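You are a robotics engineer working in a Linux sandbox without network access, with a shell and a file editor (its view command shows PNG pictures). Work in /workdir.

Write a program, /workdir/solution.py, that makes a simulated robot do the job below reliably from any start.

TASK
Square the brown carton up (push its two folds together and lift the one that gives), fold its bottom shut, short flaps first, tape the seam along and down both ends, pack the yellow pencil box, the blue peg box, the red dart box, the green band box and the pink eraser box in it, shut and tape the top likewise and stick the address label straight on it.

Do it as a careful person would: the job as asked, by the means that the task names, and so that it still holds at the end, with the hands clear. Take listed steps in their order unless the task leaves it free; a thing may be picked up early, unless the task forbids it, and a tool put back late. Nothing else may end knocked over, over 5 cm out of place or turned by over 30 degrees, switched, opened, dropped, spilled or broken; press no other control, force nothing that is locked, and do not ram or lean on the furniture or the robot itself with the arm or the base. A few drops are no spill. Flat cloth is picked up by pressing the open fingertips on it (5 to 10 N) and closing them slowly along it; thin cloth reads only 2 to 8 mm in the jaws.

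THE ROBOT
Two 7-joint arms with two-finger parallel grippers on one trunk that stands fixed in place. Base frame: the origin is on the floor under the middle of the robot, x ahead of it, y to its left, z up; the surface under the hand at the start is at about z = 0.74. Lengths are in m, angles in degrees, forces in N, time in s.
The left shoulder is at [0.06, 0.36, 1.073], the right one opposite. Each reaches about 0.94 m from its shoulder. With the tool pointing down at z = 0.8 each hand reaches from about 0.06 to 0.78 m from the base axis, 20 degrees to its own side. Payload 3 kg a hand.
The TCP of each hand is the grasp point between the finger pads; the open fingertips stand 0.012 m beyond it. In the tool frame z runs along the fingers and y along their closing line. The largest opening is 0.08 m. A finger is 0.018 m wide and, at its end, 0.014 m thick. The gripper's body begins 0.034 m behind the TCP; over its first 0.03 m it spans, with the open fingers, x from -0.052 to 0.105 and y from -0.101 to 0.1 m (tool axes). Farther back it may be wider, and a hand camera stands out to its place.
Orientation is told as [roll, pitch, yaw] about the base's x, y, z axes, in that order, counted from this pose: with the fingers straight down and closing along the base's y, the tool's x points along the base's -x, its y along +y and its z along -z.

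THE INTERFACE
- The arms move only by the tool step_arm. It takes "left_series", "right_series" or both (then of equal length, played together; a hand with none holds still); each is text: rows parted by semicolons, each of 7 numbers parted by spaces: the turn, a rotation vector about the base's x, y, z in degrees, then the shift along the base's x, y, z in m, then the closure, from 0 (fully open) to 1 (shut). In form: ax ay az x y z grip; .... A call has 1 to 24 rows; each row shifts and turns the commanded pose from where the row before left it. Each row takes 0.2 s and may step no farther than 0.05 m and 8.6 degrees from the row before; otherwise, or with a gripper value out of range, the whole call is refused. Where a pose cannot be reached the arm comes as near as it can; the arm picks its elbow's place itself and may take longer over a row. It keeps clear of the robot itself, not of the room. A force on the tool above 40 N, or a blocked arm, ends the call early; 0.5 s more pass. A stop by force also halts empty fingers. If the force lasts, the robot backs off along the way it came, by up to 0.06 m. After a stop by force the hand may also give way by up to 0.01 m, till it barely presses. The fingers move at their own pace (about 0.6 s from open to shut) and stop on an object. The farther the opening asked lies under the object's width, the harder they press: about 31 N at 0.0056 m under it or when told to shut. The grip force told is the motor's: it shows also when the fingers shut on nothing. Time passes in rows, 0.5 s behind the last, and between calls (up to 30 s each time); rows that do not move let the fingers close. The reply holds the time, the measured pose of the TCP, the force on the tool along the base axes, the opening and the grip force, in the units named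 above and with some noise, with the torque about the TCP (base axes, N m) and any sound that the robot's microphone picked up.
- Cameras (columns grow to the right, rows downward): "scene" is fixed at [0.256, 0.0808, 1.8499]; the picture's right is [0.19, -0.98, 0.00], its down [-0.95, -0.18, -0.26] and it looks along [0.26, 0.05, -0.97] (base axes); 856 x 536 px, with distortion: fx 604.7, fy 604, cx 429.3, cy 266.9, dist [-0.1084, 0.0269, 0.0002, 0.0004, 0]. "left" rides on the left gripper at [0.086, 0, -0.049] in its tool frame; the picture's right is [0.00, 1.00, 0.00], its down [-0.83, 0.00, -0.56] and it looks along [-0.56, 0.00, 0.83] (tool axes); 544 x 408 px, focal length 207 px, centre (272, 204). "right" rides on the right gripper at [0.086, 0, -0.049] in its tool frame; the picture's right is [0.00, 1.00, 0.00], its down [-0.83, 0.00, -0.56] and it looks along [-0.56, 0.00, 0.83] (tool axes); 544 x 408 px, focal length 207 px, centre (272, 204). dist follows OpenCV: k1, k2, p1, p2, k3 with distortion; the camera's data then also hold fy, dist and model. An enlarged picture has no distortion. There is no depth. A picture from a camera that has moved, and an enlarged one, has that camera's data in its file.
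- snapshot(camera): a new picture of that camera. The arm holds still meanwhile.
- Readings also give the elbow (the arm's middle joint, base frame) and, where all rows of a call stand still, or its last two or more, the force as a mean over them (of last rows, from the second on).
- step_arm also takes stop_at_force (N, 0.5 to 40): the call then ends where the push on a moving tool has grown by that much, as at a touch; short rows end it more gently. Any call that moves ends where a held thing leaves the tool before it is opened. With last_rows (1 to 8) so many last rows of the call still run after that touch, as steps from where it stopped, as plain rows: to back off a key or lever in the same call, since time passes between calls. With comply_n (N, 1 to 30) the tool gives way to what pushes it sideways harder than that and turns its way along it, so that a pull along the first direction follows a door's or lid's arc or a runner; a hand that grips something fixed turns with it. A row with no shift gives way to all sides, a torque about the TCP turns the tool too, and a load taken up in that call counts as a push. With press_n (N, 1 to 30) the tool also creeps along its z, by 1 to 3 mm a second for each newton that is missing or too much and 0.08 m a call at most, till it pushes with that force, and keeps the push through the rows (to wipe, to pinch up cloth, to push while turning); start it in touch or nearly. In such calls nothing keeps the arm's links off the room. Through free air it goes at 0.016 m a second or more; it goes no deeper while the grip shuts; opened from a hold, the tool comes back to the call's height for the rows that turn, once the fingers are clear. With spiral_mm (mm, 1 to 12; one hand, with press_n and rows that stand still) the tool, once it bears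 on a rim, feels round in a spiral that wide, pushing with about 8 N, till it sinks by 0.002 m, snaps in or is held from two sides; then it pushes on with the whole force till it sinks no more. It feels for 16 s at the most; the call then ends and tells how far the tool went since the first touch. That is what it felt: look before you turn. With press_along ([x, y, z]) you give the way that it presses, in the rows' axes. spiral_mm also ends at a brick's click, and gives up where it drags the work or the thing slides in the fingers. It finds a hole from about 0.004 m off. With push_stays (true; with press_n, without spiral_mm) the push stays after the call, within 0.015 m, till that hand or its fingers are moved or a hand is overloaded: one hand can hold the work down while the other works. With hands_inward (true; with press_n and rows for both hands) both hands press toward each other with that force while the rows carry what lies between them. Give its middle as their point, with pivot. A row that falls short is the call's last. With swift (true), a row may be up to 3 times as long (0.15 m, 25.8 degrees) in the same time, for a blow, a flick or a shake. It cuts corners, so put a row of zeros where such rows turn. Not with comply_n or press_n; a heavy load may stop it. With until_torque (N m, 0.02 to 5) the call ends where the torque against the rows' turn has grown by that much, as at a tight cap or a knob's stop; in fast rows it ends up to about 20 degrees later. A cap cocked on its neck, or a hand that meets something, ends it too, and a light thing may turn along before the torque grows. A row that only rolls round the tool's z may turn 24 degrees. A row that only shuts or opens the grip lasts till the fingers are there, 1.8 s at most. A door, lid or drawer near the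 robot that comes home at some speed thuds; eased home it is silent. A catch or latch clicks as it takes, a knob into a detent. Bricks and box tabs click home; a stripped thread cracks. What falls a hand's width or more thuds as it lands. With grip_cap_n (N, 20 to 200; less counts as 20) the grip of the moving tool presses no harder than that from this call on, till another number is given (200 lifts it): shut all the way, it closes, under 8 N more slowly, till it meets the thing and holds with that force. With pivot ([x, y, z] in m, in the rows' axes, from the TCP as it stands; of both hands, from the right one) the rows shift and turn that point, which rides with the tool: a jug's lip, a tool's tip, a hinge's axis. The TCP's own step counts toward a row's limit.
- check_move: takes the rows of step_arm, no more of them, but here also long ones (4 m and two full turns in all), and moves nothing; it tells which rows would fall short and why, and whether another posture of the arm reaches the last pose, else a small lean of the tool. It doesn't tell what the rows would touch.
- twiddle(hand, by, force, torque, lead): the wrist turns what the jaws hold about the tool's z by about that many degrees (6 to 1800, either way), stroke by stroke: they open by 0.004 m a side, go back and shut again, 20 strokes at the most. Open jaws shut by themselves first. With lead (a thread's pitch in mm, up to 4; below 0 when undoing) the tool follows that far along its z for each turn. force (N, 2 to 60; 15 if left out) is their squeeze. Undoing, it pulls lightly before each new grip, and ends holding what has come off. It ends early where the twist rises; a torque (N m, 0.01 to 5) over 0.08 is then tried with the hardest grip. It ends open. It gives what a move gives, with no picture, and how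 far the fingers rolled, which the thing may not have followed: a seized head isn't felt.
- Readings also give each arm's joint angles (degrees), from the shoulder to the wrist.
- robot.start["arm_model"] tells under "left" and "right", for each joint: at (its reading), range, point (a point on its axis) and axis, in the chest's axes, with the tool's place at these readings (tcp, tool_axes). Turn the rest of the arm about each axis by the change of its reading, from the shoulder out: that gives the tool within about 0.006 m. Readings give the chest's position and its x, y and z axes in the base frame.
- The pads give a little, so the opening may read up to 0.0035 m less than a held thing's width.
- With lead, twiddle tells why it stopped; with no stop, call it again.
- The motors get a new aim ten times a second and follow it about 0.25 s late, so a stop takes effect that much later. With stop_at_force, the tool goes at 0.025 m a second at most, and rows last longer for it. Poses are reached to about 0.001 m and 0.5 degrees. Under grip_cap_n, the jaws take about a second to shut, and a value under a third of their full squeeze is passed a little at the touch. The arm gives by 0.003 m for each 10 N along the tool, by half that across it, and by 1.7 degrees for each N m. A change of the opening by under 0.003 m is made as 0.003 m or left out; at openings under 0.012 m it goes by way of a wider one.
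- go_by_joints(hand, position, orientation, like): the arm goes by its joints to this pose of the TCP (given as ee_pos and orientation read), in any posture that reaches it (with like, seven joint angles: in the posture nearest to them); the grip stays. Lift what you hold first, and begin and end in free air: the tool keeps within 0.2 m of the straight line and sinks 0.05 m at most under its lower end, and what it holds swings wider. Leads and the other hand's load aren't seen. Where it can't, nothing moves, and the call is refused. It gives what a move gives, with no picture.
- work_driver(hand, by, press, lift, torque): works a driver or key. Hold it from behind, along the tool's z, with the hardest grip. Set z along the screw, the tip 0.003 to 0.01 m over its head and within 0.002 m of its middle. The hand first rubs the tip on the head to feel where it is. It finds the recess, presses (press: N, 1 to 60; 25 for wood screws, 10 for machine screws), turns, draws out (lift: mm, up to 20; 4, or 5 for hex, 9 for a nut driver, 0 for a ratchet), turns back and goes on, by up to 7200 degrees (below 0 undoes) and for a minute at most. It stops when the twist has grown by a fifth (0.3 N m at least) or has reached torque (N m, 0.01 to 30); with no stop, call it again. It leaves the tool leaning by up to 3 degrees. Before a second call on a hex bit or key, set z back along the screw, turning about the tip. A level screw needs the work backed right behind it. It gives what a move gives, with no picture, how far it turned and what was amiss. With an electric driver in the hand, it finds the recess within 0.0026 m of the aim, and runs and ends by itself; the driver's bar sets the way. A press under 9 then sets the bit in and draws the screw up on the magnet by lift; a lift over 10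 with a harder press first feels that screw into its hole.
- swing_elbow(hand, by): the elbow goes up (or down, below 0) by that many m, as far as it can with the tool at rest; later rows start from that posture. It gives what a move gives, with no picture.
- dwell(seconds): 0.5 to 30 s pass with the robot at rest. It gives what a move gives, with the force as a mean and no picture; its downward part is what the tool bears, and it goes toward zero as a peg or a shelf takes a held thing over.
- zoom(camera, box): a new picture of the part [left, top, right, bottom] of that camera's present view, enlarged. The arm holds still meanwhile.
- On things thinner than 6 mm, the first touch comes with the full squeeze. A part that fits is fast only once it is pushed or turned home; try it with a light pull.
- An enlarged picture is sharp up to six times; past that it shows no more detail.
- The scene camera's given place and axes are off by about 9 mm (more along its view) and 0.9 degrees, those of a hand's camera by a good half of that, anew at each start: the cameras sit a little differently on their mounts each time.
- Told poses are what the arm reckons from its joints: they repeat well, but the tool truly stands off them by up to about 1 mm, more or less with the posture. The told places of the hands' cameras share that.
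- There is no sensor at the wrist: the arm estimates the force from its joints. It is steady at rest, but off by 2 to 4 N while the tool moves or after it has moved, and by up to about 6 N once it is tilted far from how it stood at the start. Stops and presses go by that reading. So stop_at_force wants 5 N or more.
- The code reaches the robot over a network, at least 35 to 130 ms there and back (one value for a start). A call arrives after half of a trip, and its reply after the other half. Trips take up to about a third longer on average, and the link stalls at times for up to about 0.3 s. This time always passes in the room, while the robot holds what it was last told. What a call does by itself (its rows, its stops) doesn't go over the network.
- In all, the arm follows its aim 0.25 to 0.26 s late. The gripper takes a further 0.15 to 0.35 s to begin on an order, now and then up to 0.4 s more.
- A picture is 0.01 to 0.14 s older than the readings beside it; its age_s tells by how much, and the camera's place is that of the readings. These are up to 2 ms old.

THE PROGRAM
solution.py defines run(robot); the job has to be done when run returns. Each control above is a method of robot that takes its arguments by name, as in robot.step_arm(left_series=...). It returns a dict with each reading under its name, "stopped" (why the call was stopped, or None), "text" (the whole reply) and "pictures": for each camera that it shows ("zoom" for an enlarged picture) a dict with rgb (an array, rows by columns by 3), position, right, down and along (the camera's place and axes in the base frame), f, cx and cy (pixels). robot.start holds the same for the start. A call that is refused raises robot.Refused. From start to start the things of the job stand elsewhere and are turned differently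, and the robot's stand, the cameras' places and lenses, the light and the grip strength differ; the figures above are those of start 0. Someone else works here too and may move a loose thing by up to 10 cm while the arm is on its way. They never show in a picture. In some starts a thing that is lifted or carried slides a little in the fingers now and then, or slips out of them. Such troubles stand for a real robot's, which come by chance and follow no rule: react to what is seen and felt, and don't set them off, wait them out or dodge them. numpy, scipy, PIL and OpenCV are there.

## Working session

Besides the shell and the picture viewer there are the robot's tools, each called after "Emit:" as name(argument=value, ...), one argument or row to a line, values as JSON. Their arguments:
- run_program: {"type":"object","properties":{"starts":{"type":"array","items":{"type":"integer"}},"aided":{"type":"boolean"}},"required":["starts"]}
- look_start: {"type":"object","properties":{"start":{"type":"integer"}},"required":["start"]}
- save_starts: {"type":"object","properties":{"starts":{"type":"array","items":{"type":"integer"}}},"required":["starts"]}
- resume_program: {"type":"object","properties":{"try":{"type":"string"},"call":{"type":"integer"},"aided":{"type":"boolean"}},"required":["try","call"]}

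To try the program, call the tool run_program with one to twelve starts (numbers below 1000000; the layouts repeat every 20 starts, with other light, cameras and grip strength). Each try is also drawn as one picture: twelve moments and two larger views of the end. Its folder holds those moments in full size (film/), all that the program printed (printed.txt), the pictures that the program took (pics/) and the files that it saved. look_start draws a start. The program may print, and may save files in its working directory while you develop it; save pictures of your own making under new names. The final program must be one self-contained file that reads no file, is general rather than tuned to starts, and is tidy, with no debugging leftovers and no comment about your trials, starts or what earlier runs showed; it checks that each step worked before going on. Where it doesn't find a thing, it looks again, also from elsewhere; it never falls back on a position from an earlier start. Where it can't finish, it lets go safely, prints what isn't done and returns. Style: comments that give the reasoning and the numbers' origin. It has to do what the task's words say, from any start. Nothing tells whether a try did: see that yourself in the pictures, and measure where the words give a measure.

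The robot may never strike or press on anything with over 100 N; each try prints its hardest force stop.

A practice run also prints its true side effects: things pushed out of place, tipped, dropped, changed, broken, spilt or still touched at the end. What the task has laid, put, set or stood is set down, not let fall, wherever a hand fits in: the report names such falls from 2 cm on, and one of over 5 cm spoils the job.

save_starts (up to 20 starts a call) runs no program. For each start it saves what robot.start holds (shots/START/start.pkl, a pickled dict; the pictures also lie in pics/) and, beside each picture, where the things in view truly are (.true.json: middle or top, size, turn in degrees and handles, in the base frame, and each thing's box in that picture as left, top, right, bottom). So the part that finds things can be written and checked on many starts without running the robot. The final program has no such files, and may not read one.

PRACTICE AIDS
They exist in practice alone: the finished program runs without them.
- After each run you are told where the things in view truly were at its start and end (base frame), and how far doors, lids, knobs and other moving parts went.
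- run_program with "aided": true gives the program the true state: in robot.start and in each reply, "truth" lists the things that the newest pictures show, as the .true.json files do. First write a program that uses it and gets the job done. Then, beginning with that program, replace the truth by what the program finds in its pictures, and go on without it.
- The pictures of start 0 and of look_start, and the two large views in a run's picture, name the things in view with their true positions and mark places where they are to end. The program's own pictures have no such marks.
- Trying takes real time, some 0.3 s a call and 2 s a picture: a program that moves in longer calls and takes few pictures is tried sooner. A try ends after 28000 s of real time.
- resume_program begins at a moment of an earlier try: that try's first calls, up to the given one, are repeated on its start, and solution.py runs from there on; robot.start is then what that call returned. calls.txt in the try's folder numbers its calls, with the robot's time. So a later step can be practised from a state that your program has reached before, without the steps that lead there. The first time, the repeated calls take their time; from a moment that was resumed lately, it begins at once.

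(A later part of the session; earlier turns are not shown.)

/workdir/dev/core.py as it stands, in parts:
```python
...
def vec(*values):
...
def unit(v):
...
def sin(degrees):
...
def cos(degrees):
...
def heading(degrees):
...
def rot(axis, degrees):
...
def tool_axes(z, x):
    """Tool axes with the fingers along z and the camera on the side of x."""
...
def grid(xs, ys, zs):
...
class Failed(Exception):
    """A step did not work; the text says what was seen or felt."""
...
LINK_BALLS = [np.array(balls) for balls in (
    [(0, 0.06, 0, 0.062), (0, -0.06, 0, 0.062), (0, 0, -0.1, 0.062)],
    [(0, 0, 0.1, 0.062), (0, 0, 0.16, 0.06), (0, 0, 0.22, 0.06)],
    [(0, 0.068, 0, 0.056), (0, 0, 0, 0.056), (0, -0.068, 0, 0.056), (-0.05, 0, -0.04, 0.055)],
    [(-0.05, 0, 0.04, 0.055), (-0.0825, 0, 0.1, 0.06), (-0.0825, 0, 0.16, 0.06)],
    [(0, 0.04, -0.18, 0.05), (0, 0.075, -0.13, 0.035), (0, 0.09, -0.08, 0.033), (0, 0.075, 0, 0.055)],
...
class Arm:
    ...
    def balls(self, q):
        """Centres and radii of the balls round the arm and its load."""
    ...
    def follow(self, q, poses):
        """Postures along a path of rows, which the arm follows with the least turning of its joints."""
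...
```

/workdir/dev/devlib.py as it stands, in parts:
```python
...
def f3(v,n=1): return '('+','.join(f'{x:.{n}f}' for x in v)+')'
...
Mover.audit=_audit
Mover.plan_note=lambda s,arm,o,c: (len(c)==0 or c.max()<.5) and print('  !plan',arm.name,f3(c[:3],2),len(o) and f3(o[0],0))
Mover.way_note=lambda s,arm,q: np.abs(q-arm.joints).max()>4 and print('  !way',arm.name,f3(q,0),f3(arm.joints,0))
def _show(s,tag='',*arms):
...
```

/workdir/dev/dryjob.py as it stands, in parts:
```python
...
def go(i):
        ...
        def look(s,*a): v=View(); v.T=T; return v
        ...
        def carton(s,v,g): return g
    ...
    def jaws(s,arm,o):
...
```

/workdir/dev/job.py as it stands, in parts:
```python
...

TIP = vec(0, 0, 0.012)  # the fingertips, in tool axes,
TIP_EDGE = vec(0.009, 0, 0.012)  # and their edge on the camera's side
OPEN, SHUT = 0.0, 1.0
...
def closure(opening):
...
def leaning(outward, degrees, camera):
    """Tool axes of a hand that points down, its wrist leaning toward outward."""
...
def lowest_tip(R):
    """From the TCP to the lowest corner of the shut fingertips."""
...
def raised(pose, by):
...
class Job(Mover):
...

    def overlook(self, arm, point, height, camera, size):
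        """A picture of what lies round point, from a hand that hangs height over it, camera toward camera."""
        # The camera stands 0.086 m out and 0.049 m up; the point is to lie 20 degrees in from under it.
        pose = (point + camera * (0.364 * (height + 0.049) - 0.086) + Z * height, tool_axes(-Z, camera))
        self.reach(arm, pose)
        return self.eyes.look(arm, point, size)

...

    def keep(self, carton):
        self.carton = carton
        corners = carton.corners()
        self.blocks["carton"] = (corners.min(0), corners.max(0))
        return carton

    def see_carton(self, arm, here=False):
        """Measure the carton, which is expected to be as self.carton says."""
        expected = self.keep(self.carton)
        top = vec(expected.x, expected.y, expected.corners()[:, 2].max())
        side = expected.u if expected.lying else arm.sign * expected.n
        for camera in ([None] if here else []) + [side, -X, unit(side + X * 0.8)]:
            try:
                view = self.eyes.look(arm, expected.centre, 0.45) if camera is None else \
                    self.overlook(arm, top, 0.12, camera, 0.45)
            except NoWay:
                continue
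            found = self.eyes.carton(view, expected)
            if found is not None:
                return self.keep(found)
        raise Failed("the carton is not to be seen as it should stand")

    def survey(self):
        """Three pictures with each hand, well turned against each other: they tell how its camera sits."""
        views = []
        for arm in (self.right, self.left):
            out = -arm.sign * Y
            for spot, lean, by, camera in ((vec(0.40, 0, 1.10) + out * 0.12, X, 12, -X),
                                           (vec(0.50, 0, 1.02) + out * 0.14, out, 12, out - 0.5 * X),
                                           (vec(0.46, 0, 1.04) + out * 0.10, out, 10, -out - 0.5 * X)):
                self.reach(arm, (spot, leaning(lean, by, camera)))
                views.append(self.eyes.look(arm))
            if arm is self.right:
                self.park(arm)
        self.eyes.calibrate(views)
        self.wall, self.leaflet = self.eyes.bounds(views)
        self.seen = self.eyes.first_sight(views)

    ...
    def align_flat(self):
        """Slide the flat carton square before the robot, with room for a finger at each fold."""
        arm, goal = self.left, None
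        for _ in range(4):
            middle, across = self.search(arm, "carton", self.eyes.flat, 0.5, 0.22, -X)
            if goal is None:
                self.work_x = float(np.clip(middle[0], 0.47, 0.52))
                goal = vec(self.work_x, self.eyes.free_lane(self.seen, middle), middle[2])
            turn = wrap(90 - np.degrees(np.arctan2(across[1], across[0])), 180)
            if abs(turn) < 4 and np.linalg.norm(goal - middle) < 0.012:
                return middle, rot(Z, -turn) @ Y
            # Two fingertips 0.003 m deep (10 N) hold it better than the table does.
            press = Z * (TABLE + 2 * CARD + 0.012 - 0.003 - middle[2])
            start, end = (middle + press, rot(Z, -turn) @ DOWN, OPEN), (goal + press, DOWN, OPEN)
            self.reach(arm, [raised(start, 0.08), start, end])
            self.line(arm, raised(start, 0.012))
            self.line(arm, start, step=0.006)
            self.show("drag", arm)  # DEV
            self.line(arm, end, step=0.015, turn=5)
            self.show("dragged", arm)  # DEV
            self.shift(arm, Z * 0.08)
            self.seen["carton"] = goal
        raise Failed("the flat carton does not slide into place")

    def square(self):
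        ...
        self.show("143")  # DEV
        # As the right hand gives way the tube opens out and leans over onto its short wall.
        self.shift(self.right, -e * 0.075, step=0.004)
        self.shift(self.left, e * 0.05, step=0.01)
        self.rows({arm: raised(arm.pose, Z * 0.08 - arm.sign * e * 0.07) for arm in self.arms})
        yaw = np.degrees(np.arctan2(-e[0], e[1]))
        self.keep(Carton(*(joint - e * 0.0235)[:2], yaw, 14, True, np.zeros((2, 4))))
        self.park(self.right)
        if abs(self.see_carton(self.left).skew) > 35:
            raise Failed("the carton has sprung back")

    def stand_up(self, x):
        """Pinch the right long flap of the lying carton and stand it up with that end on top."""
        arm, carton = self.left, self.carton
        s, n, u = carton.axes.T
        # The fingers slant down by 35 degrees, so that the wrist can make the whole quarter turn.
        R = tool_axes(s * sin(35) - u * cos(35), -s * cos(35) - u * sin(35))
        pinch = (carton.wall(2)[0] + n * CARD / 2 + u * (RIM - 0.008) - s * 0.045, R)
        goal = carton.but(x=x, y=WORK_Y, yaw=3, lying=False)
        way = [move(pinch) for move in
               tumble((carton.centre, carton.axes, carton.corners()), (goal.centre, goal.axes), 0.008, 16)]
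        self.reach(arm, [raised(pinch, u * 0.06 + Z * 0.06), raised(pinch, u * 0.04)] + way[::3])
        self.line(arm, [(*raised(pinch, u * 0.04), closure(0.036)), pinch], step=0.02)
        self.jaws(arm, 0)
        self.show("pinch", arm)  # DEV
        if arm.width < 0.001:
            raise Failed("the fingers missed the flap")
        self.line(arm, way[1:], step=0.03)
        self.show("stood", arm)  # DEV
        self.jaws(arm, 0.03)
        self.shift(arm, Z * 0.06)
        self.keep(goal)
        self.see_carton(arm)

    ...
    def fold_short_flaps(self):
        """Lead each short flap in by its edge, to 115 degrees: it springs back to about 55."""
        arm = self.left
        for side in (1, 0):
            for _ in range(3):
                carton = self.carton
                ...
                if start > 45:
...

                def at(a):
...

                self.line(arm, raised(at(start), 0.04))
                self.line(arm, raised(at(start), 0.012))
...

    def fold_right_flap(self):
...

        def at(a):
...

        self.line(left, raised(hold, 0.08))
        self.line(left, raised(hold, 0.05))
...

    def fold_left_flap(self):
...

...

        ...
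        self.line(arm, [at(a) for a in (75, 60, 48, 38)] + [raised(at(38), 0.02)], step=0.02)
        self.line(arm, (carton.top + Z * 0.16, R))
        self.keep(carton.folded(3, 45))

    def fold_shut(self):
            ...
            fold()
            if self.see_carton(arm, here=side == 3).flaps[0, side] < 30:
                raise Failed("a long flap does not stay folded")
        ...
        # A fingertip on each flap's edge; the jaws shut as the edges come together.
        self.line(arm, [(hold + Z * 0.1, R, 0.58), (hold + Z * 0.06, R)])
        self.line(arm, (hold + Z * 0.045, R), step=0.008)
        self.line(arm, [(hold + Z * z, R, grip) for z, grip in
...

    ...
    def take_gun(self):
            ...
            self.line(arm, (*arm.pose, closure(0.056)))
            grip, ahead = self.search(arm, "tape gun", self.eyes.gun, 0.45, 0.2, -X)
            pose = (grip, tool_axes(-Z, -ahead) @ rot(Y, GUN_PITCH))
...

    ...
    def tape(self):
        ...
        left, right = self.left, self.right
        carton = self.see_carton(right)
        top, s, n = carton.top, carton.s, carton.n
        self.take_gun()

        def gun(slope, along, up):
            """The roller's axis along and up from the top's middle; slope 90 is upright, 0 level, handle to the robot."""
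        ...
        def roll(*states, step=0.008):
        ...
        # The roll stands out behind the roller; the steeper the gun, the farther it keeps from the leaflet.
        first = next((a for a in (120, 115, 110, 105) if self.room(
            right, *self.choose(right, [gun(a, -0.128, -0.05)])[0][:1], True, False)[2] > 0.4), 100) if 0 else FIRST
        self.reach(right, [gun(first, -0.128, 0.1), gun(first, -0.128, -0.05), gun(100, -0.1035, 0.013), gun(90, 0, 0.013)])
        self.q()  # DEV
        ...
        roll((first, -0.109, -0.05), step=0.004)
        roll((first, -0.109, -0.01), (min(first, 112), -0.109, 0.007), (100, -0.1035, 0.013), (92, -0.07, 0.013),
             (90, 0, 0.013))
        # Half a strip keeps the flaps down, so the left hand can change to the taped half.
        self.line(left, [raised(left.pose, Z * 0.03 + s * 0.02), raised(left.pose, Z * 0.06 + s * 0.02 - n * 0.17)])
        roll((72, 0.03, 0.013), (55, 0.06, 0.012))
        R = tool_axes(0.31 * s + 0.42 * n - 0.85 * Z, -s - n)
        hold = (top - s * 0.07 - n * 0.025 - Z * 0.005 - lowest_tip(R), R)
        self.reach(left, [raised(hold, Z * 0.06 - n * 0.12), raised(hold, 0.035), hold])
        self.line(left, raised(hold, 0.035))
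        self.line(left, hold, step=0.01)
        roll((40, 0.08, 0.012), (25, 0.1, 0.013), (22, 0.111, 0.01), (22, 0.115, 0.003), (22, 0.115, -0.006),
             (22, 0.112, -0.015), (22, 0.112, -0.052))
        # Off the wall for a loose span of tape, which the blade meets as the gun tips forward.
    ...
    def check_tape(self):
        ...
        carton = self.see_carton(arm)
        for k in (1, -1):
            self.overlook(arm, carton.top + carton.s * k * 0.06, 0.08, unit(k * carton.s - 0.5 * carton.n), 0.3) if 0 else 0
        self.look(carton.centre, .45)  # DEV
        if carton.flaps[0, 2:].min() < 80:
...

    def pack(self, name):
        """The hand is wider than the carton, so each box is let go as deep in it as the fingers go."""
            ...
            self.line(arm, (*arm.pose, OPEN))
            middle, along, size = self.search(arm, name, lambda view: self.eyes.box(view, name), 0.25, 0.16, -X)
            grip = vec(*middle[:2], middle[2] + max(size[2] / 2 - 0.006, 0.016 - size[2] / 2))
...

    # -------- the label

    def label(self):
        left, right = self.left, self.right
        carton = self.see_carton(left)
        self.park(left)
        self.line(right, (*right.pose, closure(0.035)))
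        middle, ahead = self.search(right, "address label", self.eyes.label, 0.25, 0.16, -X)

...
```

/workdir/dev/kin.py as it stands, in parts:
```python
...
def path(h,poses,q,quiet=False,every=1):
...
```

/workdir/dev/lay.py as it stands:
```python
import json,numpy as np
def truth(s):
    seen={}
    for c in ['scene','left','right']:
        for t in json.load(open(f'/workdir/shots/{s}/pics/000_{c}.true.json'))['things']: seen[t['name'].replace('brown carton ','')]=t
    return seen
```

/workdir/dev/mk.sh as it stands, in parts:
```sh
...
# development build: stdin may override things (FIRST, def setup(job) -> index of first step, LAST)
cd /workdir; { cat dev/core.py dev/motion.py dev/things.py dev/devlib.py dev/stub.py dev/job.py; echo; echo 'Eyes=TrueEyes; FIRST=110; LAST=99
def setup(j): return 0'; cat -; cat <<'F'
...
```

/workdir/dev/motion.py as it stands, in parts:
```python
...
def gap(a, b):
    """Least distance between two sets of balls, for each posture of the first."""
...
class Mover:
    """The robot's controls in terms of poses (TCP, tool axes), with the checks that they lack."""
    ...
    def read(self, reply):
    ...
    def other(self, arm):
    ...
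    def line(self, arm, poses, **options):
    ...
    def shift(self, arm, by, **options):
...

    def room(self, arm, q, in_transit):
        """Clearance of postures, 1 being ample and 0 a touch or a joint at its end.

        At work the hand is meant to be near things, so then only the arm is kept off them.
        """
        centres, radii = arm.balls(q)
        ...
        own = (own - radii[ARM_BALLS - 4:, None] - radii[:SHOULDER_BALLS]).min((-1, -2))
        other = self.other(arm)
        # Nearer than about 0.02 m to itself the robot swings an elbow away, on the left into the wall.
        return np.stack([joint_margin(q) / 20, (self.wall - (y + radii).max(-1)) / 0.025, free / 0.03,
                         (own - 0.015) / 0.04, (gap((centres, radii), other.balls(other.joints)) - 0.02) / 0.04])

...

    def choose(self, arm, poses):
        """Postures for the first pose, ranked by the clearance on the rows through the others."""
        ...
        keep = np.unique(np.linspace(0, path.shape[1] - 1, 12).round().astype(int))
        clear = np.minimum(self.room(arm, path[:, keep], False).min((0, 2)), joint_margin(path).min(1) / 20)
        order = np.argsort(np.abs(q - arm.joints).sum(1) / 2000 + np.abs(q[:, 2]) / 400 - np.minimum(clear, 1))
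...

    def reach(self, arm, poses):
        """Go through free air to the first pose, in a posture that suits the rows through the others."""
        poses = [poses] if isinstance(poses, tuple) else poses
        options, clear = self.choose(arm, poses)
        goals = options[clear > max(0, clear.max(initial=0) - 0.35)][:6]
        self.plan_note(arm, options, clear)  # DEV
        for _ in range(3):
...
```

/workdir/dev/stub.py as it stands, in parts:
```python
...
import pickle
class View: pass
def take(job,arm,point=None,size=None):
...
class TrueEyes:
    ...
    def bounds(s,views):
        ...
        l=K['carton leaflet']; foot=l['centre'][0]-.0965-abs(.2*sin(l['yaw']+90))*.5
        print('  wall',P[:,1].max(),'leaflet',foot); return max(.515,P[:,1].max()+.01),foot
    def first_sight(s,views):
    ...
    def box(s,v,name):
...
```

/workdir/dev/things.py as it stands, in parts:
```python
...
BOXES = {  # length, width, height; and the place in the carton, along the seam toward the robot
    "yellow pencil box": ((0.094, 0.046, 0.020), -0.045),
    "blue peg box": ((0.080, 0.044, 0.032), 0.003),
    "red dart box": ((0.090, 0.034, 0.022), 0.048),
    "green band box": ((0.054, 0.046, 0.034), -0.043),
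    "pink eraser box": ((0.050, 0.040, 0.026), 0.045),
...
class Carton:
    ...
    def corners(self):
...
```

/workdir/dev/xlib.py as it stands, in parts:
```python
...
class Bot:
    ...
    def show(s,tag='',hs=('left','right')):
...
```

```bash
cd /workdir; python3 - <<'E'
s=open('dev/job.py').read()
a=s.index('    def overlook('); b=s.index('    def keep(')
s=s[:a]+'''    def view(self, arm, point, side, slant, distance, size):
        """A picture of what lies round point, from that distance, slant degrees off the vertical toward side."""
        # The fingers hide what lies over 55 degrees off the tool's axis; 25 is the middle of the rest.
        R = leaning(side, slant - 25, side)
        self.reach(arm, (point + distance * (side * sin(slant) + Z * cos(slant)) - R @ CAMERA_PLACE, R))
        return self.eyes.look(arm, point, size)

    def search(self, arm, name, find, size, distance):
        """Find a thing where it was last seen, else from higher up and from other sides."""
        spot = self.seen[name]
        for more, turn in ((0, 0), (0.1, 0), (0.1, -60 * arm.sign), (0.1, 60 * arm.sign), (0.2, 0)):
            side = -heading(turn)
            try:
                found = find(self.view(arm, spot, side, 20, distance + more, size + 4 * more))
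                if found is not None and (more or np.linalg.norm((found[0] - spot)[:2]) > size / 5):
                    found = find(self.view(arm, found[0], side, 20, distance, size))
            except NoWay:
                continue
            if found is not None:
                self.seen[name] = found[0]
                return found
        raise Failed(f"the {name} is not to be seen")

'''+s[b:]
a=s.index('    def see_carton('); b=s.index('    def survey(')
s=s[:a]+'''    def see_carton(self, arm, side=None, slant=25):
        """Measure the carton, which is expected to be as self.carton says."""
        expected = self.keep(self.carton)
        top = vec(expected.x, expected.y, expected.corners()[:, 2].max() - 0.04)
        if side is None:
            side = arm.sign * expected.n
        for turn, more in ((0, 0), (35 * arm.sign, 0.04), (-35 * arm.sign, 0.08)):
            try:
                found = self.eyes.carton(self.view(arm, top, rot(Z, turn) @ side, slant, 0.25 + more, 0.44 + 2 * more),
                                         expected)
            except NoWay:
                continue
            if found is not None:
                return self.keep(found)
        raise Failed("the carton is not to be seen as it should stand")

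'''+s[b:]
s=s.replace('self.eyes.flat, 0.5, 0.22, -X)','self.eyes.flat, 0.55, 0.3)').replace('self.eyes.gun, 0.45, 0.2, -X)','self.eyes.gun, 0.45, 0.27)').replace('name), 0.25, 0.16, -X)','name), 0.25, 0.22)').replace('self.eyes.label, 0.25, 0.16, -X)','self.eyes.label, 0.25, 0.22)')
s=s.replace('if abs(self.see_carton(self.left).skew) > 35','if abs(self.see_carton(self.left, -X, 50).skew) > 35').replace('''        self.see_carton(self.left)
        self.stand_up(''','''        self.see_carton(self.left, -X, 50)
        self.stand_up(''')
s=s.replace('self.line(arm, raised(at(start), 0.04))','self.reach(arm, [raised(at(start), 0.04), at(start), at(115)])').replace('self.line(left, raised(hold, 0.08))','self.reach(left, [raised(hold, 0.08), hold, raised(hold, 0.1), raised(hold, Z * 0.12 - n * 0.08)])')
s=s.replace('self.see_carton(arm, here=side == 3)','self.see_carton(arm)').replace("        self.line(arm, (carton.top + Z * 0.16, R))\n","        self.shift(arm, Z * 0.05)\n")
s=s.replace("        self.line(arm, [(hold + Z * 0.1, R, 0.58), (hold + Z * 0.06, R)])\n","        self.reach(arm, [(hold + Z * 0.1, R), (hold, R), (hold + Z * 0.06 - carton.n * 0.17, R)])\n        self.line(arm, [(hold + Z * 0.1, R, 0.58), (hold + Z * 0.06, R)])\n")
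s=s.replace('carton = self.see_carton(right)\n','carton = self.see_carton(right, unit(self.carton.n - 0.6 * self.carton.s), 45)\n')
a=s.index('        first = next('); b=s.index('        self.reach(right, [gun(first')
s=s[:a]+'        first = FIRST\n'+s[b:]
s=s.replace('''        for k in (1, -1):
            self.overlook(arm, carton.top + carton.s * k * 0.06, 0.08, unit(k * carton.s - 0.5 * carton.n), 0.3) if 0 else 0
''','''        for k in (1, -1):
            self.view(arm, carton.top + carton.s * k * 0.09, unit(k * carton.s - (0.5 if k > 0 else 1.2) * carton.n), 45, 0.2, 0.25)
''')
s=s.replace('''        self.see_carton(left)
        print(self.eyes.label(self.eyes.look(left, place, 0.25)))''','''        self.see_carton(left)
        self.eyes.label(self.eyes.look(left, place, 0.25))''')
s=s.replace('TIP = vec(0, 0, 0.012)','CAMERA_PLACE = vec(0.086, 0, -0.049)\nTIP = vec(0, 0, 0.012)')
open('dev/job.py','w').write(s)
E
dev/mk.sh </dev/null; python3 dev/dryjob.py 8 2>&1 | tail -60
```

```text
## 0 look round t=1
  wall 0.5025187500812904 leaflet 0.6915
## 1 square the carton t=18
  lane -0.057999999999999996 0.047481249918709584 [ 0.478 -0.05   0.748]
## 2 stand it bottom up t=55
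## 3 fold the bottom shut t=69
  !plan right (0.24,0.24,0.24) (51,3,-26,128,54,47,-105)
## 4 tape the bottom t=139
  !plan right (-0.15,-0.15,-0.15) (22,30,-3,90,108,78,77)
ABORT the right arm finds no clear way to [0.7  0.06 1.16]
LAYOUT 8 cpu 2 robot 150 calls 88
```

```bash
cd /workdir; python3 - <<'E'
s=open('dev/devlib.py').read()
a=s.index('Mover.plan_note'); b=s.index('Mover.way_note')
s=s[:a]+'''def _pn(s,arm,o,c,poses):
    if len(c)==0: print('  !plan',arm.name,'no IK',f3(poses[0][0],3))
    elif c.max()<.4:
        k=c.argmax(); P=arm.follow(o[k],poses); r=s.room(arm,P,False); print('  !plan',arm.name,sys._getframe(2).f_code.co_name,f3(r.min(1),2),f3(r.argmin(1)/max(1,len(P)-1),1),f3(o[k],0),'->',f3(P[r.min(0).argmin()],0))
import sys
Mover.plan_note=_pn
'''+s[b:]
open('dev/devlib.py','w').write(s)
s=open('dev/motion.py').read()
s=s.replace('self.plan_note(arm, options, clear)','self.plan_note(arm, options, clear, poses)');open('dev/motion.py','w').write(s)
E
dev/mk.sh </dev/null; python3 dev/dryjob.py 8 2>&1 | tail -5
```

```text
  !plan right fold_right_flap (2.26,19.45,3.03,7.30,0.24) (0.0,1.0,0.0,0.0,1.0) (-14,3,40,129,50,44,-103) -> (-7,16,42,125,46,31,-98)
## 4 tape the bottom t=139
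  !plan right tape (1.61,15.78,2.89,7.06,-0.15) (0.4,0.4,0.4,1.0,1.0) (54,38,-44,91,126,92,83) -> (74,15,-50,129,119,90,42)
ABORT the right arm finds no clear way to [0.7  0.06 1.16]
LAYOUT 8 cpu 1 robot 150 calls 88
```

```bash
cd /workdir; python3 - <<'E'
s=open('dev/job.py').read()
s=s.replace('gun(90, 0, 0.013)])','gun(100, 0, 0.013)])').replace('''(100, -0.1035, 0.013), (92, -0.07, 0.013),
             (90, 0, 0.013))''','''(100, -0.1035, 0.013), (100, 0, 0.013))''')
open('dev/job.py','w').write(s)
E
dev/mk.sh </dev/null; python3 dev/dryjob.py 8 2>&1 | tail -n +8
```

```text
## 4 tape the bottom t=139
  !plan right tape (1.83,15.78,2.89,7.60,0.19) (0.4,0.0,0.4,1.0,1.0) (-24,50,65,90,72,48,77) -> (-42,47,79,122,87,44,43)
  !audit left lim/wall/free/own/other (0.49,1.62,-0.00,2.17,0.19) (0.376,0.215,0.973) (-29,-60,64,164,60,56,-12)
  !audit right lim/wall/free/own/other (1.04,16.25,3.03,5.01,-0.39) (0.343,0.044,1.083) (30,-9,5,153,117,81,-3)
ABORT the left arm finds no clear way to [0.55 0.19 0.98]
LAYOUT 8 cpu 2 robot 170 calls 98
```

```bash
cd /workdir; python3 - <<'E'
s=open('dev/motion.py').read()
s=s.replace('''    def room(self, arm, q, in_transit):
        """Clearance of postures, 1 being ample and 0 a touch or a joint at its end.

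        At work the hand is meant to be near things, so then only the arm is kept off them.
        """''','''    def room(self, arm, q, in_transit, against=None):
        """Clearance of postures, 1 being ample and 0 a touch or a joint at its end.

        At work the hand is meant to be near things, so then only the arm is kept off them.
        against gives postures of the other arm, where it will not stay as it is.
        """''')
s=s.replace('''        other = self.other(arm)
        # Nearer''','''        other = self.other(arm)
        apart = np.min([gap((centres, radii), other.balls(p)) for p in ([other.joints] if against is None else against)], 0)
        # Nearer''').replace('(gap((centres, radii), other.balls(other.joints)) - 0.02) / 0.04])','(apart - 0.02) / 0.04])')
s=s.replace('def choose(self, arm, poses):','def choose(self, arm, poses, against=None):').replace('self.room(arm, path[:, keep], False).min((0, 2))','self.room(arm, path[:, keep], False, against).min((0, 2))')
s=s.replace('def reach(self, arm, poses):','def reach(self, arm, poses, against=None):').replace('options, clear = self.choose(arm, poses)','options, clear = self.choose(arm, poses, against)').replace('options, clear, poses)','options, clear, poses, against)')
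open('dev/motion.py','w').write(s)
s=open('dev/devlib.py').read()
s=s.replace('def _pn(s,arm,o,c,poses):','def _pn(s,arm,o,c,poses,against):').replace("r=s.room(arm,P,False); print('  !plan'","r=s.room(arm,P,False,against); print('  !plan'");open('dev/devlib.py','w').write(s)
s=open('dev/job.py').read()
a=s.index('        self.line(left, [raised(left.pose, Z * 0.03'); b=s.index('        self.line(left, raised(hold, 0.035))')
s=s[:a]+'''        R = tool_axes(0.31 * s + 0.42 * n - 0.85 * Z, -s - n)
        hold = (top - s * 0.07 - n * 0.025 - Z * 0.005 - lowest_tip(R), R)
        ahead = right.follow(right.joints, [right.pose, gun(55, 0.06, 0.012), gun(22, 0.112, -0.078), gun(50, 0.116, -0.078)])
        self.line(left, [raised(left.pose, Z * 0.03 + s * 0.02), raised(left.pose, Z * 0.06 + s * 0.02 - n * 0.08)])
        self.reach(left, [raised(hold, Z * 0.06 - n * 0.13), raised(hold, 0.035), hold], ahead[6::3])
        roll((72, 0.03, 0.013), (55, 0.06, 0.012))
'''+s[b:]
s=s.replace("(hold + Z * 0.06 - carton.n * 0.17, R)","(hold + Z * 0.06 - carton.n * 0.08, R)")
open('dev/job.py','w').write(s)
E
dev/mk.sh </dev/null; python3 dev/dryjob.py 8 2>&1 | tail -n +8
```

```text
## 4 tape the bottom t=138
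  !plan right tape (1.83,15.78,2.89,7.60,0.19) (0.4,0.0,0.4,1.0,1.0) (-24,50,65,90,72,48,77) -> (-42,47,79,122,87,44,43)
## 5 turn the carton over t=217
  !plan left turn_over (0.95,2.15,0.36,3.27,7.00) (0.0,0.0,0.2,0.0,0.2) (-96,-30,96,155,105,108,1) -> (-114,-42,124,149,119,111,-6)
  !plan right turn_over (0.86,21.65,0.36,4.47,4.36) (1.0,0.2,0.2,0.0,0.4) (-63,40,79,146,82,43,-1) -> (-44,55,61,138,84,37,-16)
## 6 pack the yellow pencil box t=254
  !plan left view (1.04,-1.20,3.03,3.52,5.61) (0.0,0.0,0.0,0.0,0.0) (91,57,-98,153,63,67,-57) -> (91,57,-98,153,63,67,-57)
  !plan left view (0.88,-1.20,3.03,2.59,6.52) (0.0,0.0,0.0,0.0,0.0) (-70,-51,55,156,40,70,-47) -> (-70,-51,55,156,40,70,-47)
  !plan left view (1.04,-0.07,3.03,3.58,5.51) (0.0,0.0,0.0,0.0,0.0) (-94,-78,82,153,77,88,-7) -> (-94,-78,82,153,77,88,-7)
  !plan left view (0.08,-2.03,3.03,2.90,5.63) (0.0,0.0,0.0,0.0,0.0) (82,97,-113,151,70,104,-131) -> (82,97,-113,151,70,104,-131)
  !plan left view (0.84,-1.20,3.03,2.12,5.40) (0.0,0.0,0.0,0.0,0.0) (90,82,-130,148,47,104,-67) -> (90,82,-130,148,47,104,-67)
ABORT the yellow pencil box is not to be seen
LAYOUT 8 cpu 3 robot 257 calls 153
```

```bash
cd /workdir; python3 - <<'E'
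s=open('dev/job.py').read()
s=s.replace('def search(self, arm, name, find, size, distance):','def search(self, arm, name, find, size, distance, facing=0):').replace('side = -heading(turn)','side = -heading(facing + turn)').replace('name), 0.25, 0.22)','name), 0.25, 0.22, 70)')
open('dev/job.py','w').write(s)
E
dev/mk.sh </dev/null; python3 dev/dryjob.py 8 2>&1 | tail -n +13
```

```text
## 6 pack the yellow pencil box t=254
  !plan left view (0.98,0.02,3.03,3.36,5.55) (0.0,0.0,0.0,0.0,0.0) (89,58,-99,154,68,70,7) -> (89,58,-99,154,68,70,7)
  !plan left pack (0.76,-1.19,2.97,2.75,7.33) (0.0,0.0,1.0,0.0,1.0) (83,26,-83,159,58,31,-49) -> (83,26,-83,159,58,31,-49)
ABORT the left arm finds no clear way to [0.41 0.44 0.84]
LAYOUT 8 cpu 3 robot 258 calls 153
```

```bash
cd /workdir; python3 - <<'E'
import pickle,numpy as np,cv2,sys
sys.path.insert(0,'dev'); from lay import truth
ims=[]
for i in range(20):
    s=pickle.load(open(f'shots/{i}/start.pkl','rb')); k=s['pictures']['left']
    xs,ys=np.meshgrid(np.arange(.95,.25,-.002),np.arange(.8,.1,-.002),indexing='ij')
    d=np.stack([xs,ys,xs*0+.74],-1)-k['position']; z=d@k['along']
    im=cv2.remap(k['rgb'],(k['cx']+k['f']*(d@k['right'])/z-.5).astype('f'),(k['cy']+k['f']*(d@k['down'])/z-.5).astype('f'),cv2.INTER_LINEAR)
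    for y in(.5,.6,.7): cv2.line(im,(int((.8-y)/.002),0),(int((.8-y)/.002),30),(255,0,0),1)
    T=truth(i); my=max(t['centre'][1] for n,t in T.items() if n.endswith('box'))
    cv2.putText(im,f'{i} {my:.3f}',(200,20),0,.6,(255,0,0),2); ims.append(im)
cv2.imwrite('pics/m.png',np.vstack([np.hstack(ims[r*5:r*5+5]) for r in range(4)])[...,::-1])
E
```

```text
(no output)
```

View /workdir/pics/m.png

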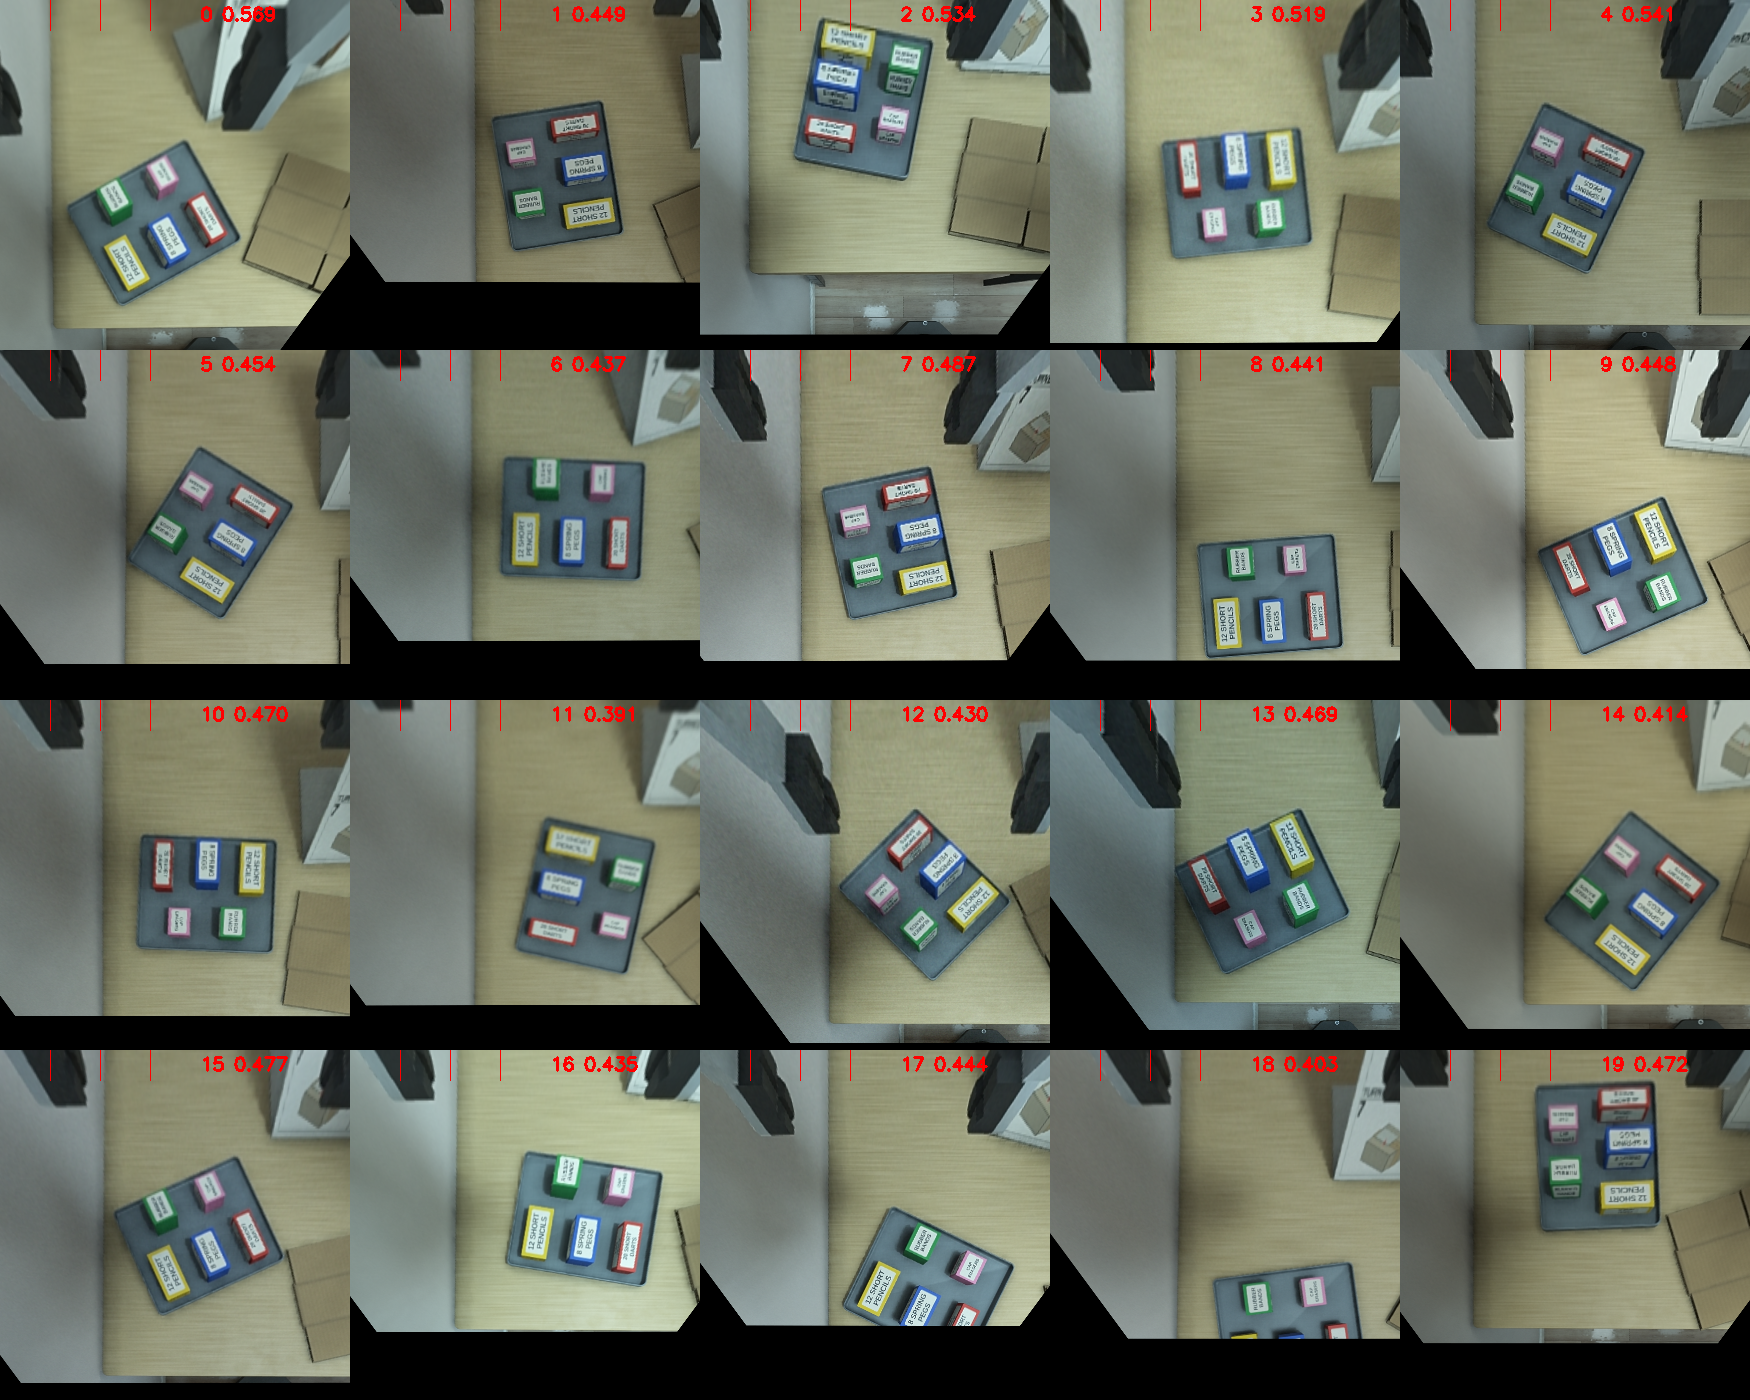

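```bash
cd /workdir; python3 - <<'E'
import pickle,numpy as np,cv2,sys
ims=[]
for i in (0,2,4,12,13):
    s=pickle.load(open(f'shots/{i}/start.pkl','rb')); k=s['pictures']['left']; print(i,k['position'])
    xs,ys=np.meshgrid(np.arange(.4,-.1,-.002),np.arange(1.0,.3,-.002),indexing='ij')
    d=np.stack([xs,ys,xs*0],-1)-k['position']; z=d@k['along']
    im=cv2.remap(k['rgb'],(k['cx']+k['f']*(d@k['right'])/z-.5).astype('f'),(k['cy']+k['f']*(d@k['down'])/z-.5).astype('f'),cv2.INTER_LINEAR)
    for y in(.5,.6,.7,.8): cv2.line(im,(int((1-y)/.002),0),(int((1-y)/.002),30),(255,0,0),1)
    ims.append(im)
top=np.hstack(ims)
b=np.hstack([cv2.resize(pickle.load(open(f'shots/{i}/start.pkl','rb'))['pictures']['left']['rgb'],(583,437)) for i in(0,2,13)])
b=np.pad(b,((0,0),(0,top.shape[1]-b.shape[1]),(0,0)))
cv2.imwrite('pics/m.png',np.vstack([top,b])[...,::-1])
E
```

```text
0 [0.2971 0.5511 1.056 ]
2 [0.3422 0.5177 1.0679]
4 [0.317  0.4773 1.114 ]
12 [0.3196 0.336  1.0389]
13 [0.3445 0.3248 1.0321]
```

View /workdir/pics/m.png

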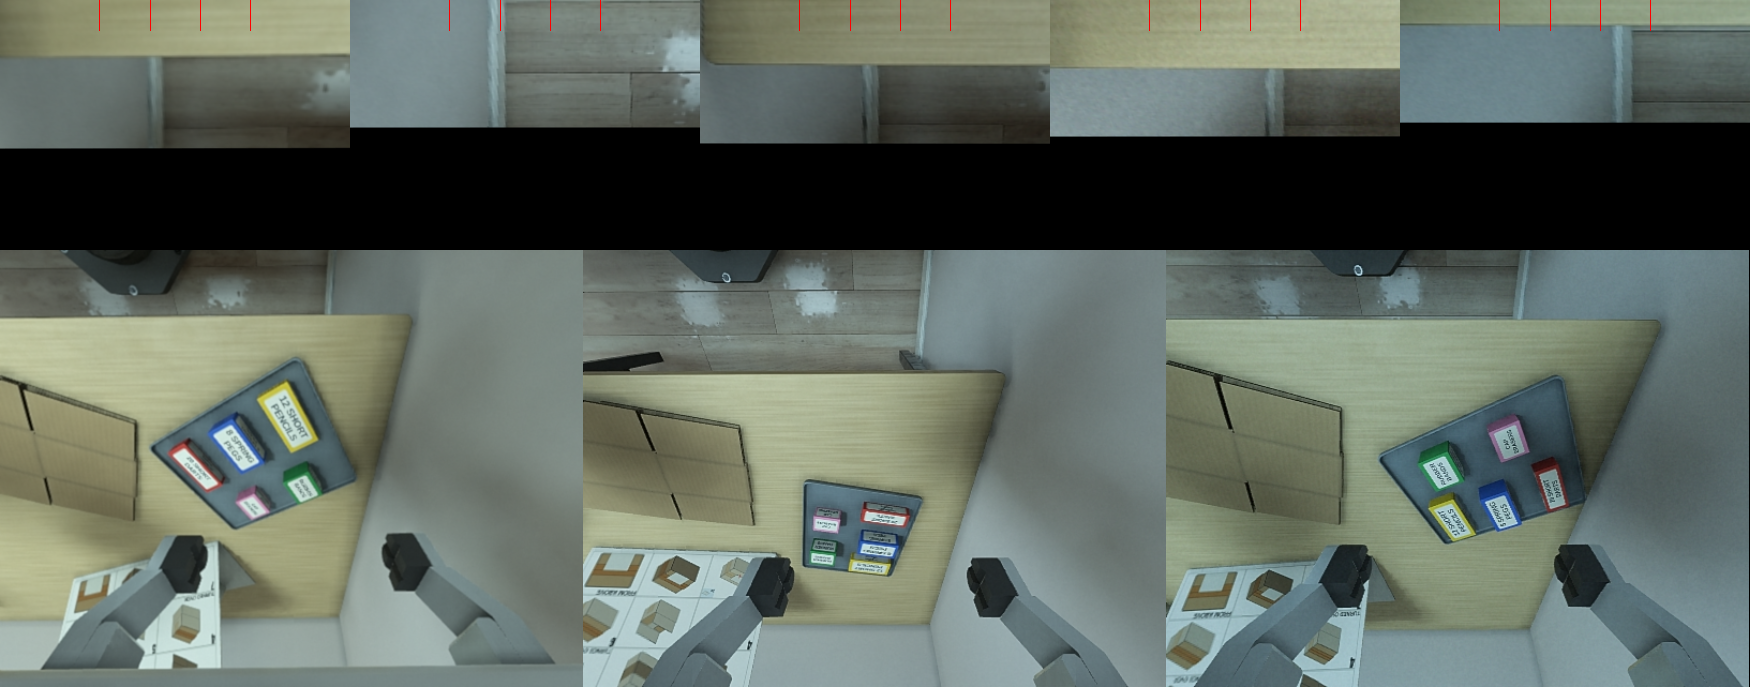

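```bash
cd /workdir; python3 - <<'E'
import sys; sys.path.insert(0,'dev'); from lay import truth
W=[.69,.548,.698,.645,.65,.545,.555,.605,.547,.55,.592,.548,.54,.548,.55,.592,.586,.54,.52,.64]
L=[(truth(i)['yellow pencil box']['centre'][:2],W[i]) for i in range(20)]
s=open('dev/stub.py').read()
s=s.replace("        print('  wall',P[:,1].max(),'leaflet',foot); return max(.515,P[:,1].max()+.01),foot","        w=min(WALLS,key=lambda a:np.linalg.norm(np.array(a[0])-K['yellow pencil box']['centre'][:2]))[1]; print('  wall',w,'leaflet',foot); return w,foot")
s=s.replace("class View: pass",f"WALLS={L}\nclass View: pass")
open('dev/stub.py','w').write(s)
s=open('dev/job.py').read()
a=s.index('    def pack(self'); b=s.index('    # -------- the label')
s=s[:a]+'''    def box_grasp(self, middle, along, size):
        """The plainest grasp that keeps the hand off the wall: (pose, width across, twist, shift, lean).

        Beside the wall the hand must be twisted against the box, or take it near its end; at full
        stretch it must lean.
        """
        grip = vec(*middle[:2], middle[2] + max(size[2] / 2 - 0.006, 0.016 - size[2] / 2))
        options = []
        for quarter in range(4):
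            way, width = rot(Z, 90 * quarter) @ along, size[1 - quarter % 2]
            for twist, shift, lean in grid((0, 12, -12, 24, -24, 36, -36), (0, 0.02, -0.02), (0, 20)):
                if width / cos(twist) + 0.018 * abs(sin(twist) / cos(twist)) < 0.068 and abs(shift) < size[0] / 3.5:
                    camera = rot(Z, twist) @ way
                    pose = (grip + way * shift, leaning(-camera if camera[0] > 0 else camera, lean, camera))
                    cost = abs(twist) / 30 + abs(shift) * 15 + lean / 40 + 0.3 * (quarter % 2) + 0.1 * camera @ (X - Y)
                    options.append((cost, pose, width, twist, shift, lean))
        for _, pose, *rest in sorted(options, key=lambda option: option[0]):
            hand = pose[0] + LINK_BALLS[-1][:, :3] @ pose[1].T
            if (hand[:, 1] + LINK_BALLS[-1][:, 3]).max() < self.wall - 0.006 and \\
                    self.choose(self.left, [raised(pose, 0.08), pose, raised(pose, 0.2)])[1].max(initial=0) > 0.2:
                return pose, *rest
        raise Failed("the box lies where the hand cannot take it")

    def pack(self, name):
        """The hand is wider than the carton, so each box is let go as deep in it as the fingers go."""
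        arm, place = self.left, BOXES[name][1]
        for _ in range(4):
            self.line(arm, (*arm.pose, OPEN))
            middle, along, size = self.search(arm, name, lambda view: self.eyes.box(view, name), 0.25, 0.22, 70)
            pose, width, twist, shift, lean = self.box_grasp(middle, along, size)
            print("  ", twist, shift, lean)  # DEV
            self.reach(arm, [raised(pose, 0.08), pose, raised(pose, 0.2)])
            self.line(arm, (*raised(pose, 0.04), closure(width + 0.026 + abs(twist) / 2000)))
            self.line(arm, pose, step=0.02)
            self.jaws(arm, 0)
            self.show(name, arm)  # DEV
            if arm.width < width - 0.006:
                self.jaws(arm, 0.08)
                self.shift(arm, Z * 0.1)
                continue
            carton = self.carton
            turn = np.degrees(np.arctan2(*(carton.axes.T @ vec(*pose[1][:2, 0], 0))[:2])) + 180
            drop = (carton.centre + carton.s * place - carton.n * shift + Z * (0.086 + 0.0012 * lean), rot(Z, turn) @ pose[1])
            self.shift(arm, Z * 0.2)
            arm.load = np.array([(x - shift, 0, 0.01, 0.028) for x in (-0.03, 0, 0.03)])
            self.reach(arm, [raised(drop, 0.09), drop])
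            self.line(arm, drop, step=0.03)
            self.jaws(arm, arm.width + 0.008)
            self.show("let go", arm)  # DEV
            arm.load = arm.load[:0]
            self.shift(arm, Z * 0.08)
            self.see_carton(arm)
            return
        raise Failed(f"the {name} does not get into the carton")

'''+s[b:]
open('dev/job.py','w').write(s)
E
dev/mk.sh </dev/null; python3 dev/dryjob.py 8 2>&1 | tail -n +13
```

```text
## 6 pack the yellow pencil box t=256
   12.0 0.02 0.0
  !plan left pack (0.49,0.26,2.97,2.07,6.97) (0.7,0.0,0.3,0.6,0.3) (-91,-30,93,162,63,34,-41) -> (-91,-30,93,162,63,34,-41)
## 7 pack the blue peg box t=273
   0.0 0.0 0.0
## 8 pack the red dart box t=292
   0.0 0.0 0.0
## 9 pack the green band box t=308
   0.0 0.0 0.0
## 10 pack the pink eraser box t=325
   0.0 0.0 0.0
## 11 fold the top shut t=342
## 12 tape the top t=405
  !plan right tape (1.40,17.06,1.47,7.56,0.19) (0.4,0.0,0.4,1.0,1.0) (-25,58,67,93,69,46,71) -> (-40,60,76,123,81,39,37)
  !audit right lim/wall/free/own/other (0.64,17.91,-0.01,3.29,3.29) (0.198,0.037,0.880) (42,20,4,161,126,92,-70)
  !audit right lim/wall/free/own/other (0.64,17.93,-0.78,3.29,3.48) (0.198,0.037,0.857) (42,25,4,159,125,94,-73)
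  !audit right lim/wall/free/own/other (0.75,17.87,-0.78,3.43,3.16) (0.227,0.038,0.889) (39,20,3,159,123,93,-55)
## 13 stick the label on t=484
  !plan left label (3.04,2.60,3.03,8.54,0.18) (1.0,1.0,0.0,1.0,0.5) (-6,28,43,113,-11,59,-89) -> (-5,31,41,113,-13,56,-88)
## 14 take the hands clear t=543
LAYOUT 8 cpu 6 robot 545 calls 353
```

```bash
cd /workdir; (python3 dev/dryjob.py 0 1 2 3 4 5 6 7 9 10 > /tmp/a.txt 2>&1 & python3 dev/dryjob.py 11 12 13 14 15 16 17 18 19 > /tmp/b.txt 2>&1; wait); cat /tmp/a.txt /tmp/b.txt | awk '/^##/{s=$2} /ABORT|LAYOUT|Error|lane/{print s": "$0} /!plan.*\(.*-[0-9]\.[0-9][0-9][,)].*->/{print s": "substr($0,1,110)} /!audit/&&s!=12{print s": "substr($0,1,120)}' | cut -c1-150
```

```text
1:   lane 0.07400000000000004 0.1529865241506321 [0.4686 0.1196 0.748 ]
14: LAYOUT 0 cpu 5 robot 538 calls 347
1:   lane -0.10900000000000001 0.07776640890261582 [ 0.4882 -0.0119  0.748 ]
13: ABORT the right arm finds no clear way to [ 0.42 -0.3   1.06]
13: LAYOUT 1 cpu 6 robot 542 calls 346
1:   lane 0.09054518625215127 0.1648077274863042 [0.5524 0.1175 0.748 ]
13: ABORT the right arm finds no clear way to [0.51 0.02 0.97]
13: LAYOUT 2 cpu 6 robot 510 calls 330
1:   lane -0.0030000000000000027 0.11570869469850278 [0.425  0.0699 0.748 ]
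13: ABORT the right arm finds no clear way to [ 0.42 -0.3   1.06]
13: LAYOUT 3 cpu 7 robot 528 calls 339
1:   lane -0.010000000000000009 0.047481249918709584 [0.434 0.027 0.748]
14: LAYOUT 4 cpu 6 robot 551 calls 351
1:   lane -0.057999999999999996 0.047481249918709584 [ 0.428 -0.05   0.748]
11:   !audit left lim/wall/free/own/other (1.20,-1.67,2.94,4.11,0.25) (0.434,0.163,0.963) (-91,27,115,150,-30,44,-39)
13: ABORT the right arm finds no clear way to [ 0.42 -0.3   1.06]
13: LAYOUT 5 cpu 6 robot 548 calls 347
1:   lane -0.08667009547767093 0.041156044973390676 [ 0.5608 -0.0744  0.748 ]
14: LAYOUT 6 cpu 6 robot 532 calls 345
1:   lane 0.0010000000000000009 0.10789031665704932 [0.4622 0.0221 0.748 ]
14: LAYOUT 7 cpu 7 robot 554 calls 354
1:   lane -0.08499999999999999 0.013774592828877191 [ 0.4877 -0.0179  0.748 ]
13: ABORT the right arm finds no clear way to [ 0.42 -0.3   1.06]
13: LAYOUT 9 cpu 7 robot 532 calls 345
1:   lane -0.031000000000000028 0.07815604497339071 [0.4323 0.0527 0.748 ]
13: ABORT the right arm finds no clear way to [ 0.31 -0.43  0.87]
13: LAYOUT 10 cpu 6 robot 489 calls 323
1:   lane -0.06226425744244912 0.01889031665704935 [0.49   0.0114 0.748 ]
13: ABORT the right arm finds no clear way to [ 0.42 -0.3   1.06]
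13: LAYOUT 11 cpu 6 robot 543 calls 348
1:   lane -0.041000000000000036 0.005991071656329422 [ 0.5517 -0.0229  0.748 ]
13:   !plan right label (-0.28,21.84,2.34,0.08,5.61) (0.3,0.0,0.3,0.0,0.3) (-79,-49,96,172,163,44,-23) -> (-99,-51
13: ABORT the right arm finds no clear way to [ 0.4  -0.45  0.87]
13: LAYOUT 12 cpu 6 robot 497 calls 318
1:   lane -0.04297955499702549 0.03210389430422356 [ 0.5075 -0.0239  0.748 ]
13: ABORT the right arm finds no clear way to [ 0.42 -0.3   1.06]
13: LAYOUT 13 cpu 6 robot 531 calls 340
1:   lane -0.09 -0.008387173455637276 [ 0.5385 -0.0319  0.748 ]
2: ABORT the left arm finds no clear way to [ 0.35 -0.16  0.94]
2: LAYOUT 14 cpu 1 robot 54 calls 32
1:   lane 0.008222778536621345 0.06610389430422356 [0.4757 0.0418 0.748 ]
14: LAYOUT 15 cpu 6 robot 538 calls 350
1:   lane -0.019000000000000017 0.022063196702630433 [ 0.5617 -0.0262  0.748 ]
14: LAYOUT 16 cpu 6 robot 533 calls 345
1:   lane -0.05120814259902273 0.006346049735841186 [ 0.43  -0.04   0.748]
14: LAYOUT 17 cpu 7 robot 553 calls 357
1:   lane -0.052264257442449114 0.005656836861880649 [ 0.4269 -0.067   0.748 ]
14: LAYOUT 18 cpu 7 robot 563 calls 359
1:   lane 0.05500000000000002 0.047481249918709584 [0.5565 0.0811 0.748 ]
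13: ABORT the right arm finds no clear way to [0.51 0.02 0.97]
13: LAYOUT 19 cpu 6 robot 509 calls 330
```

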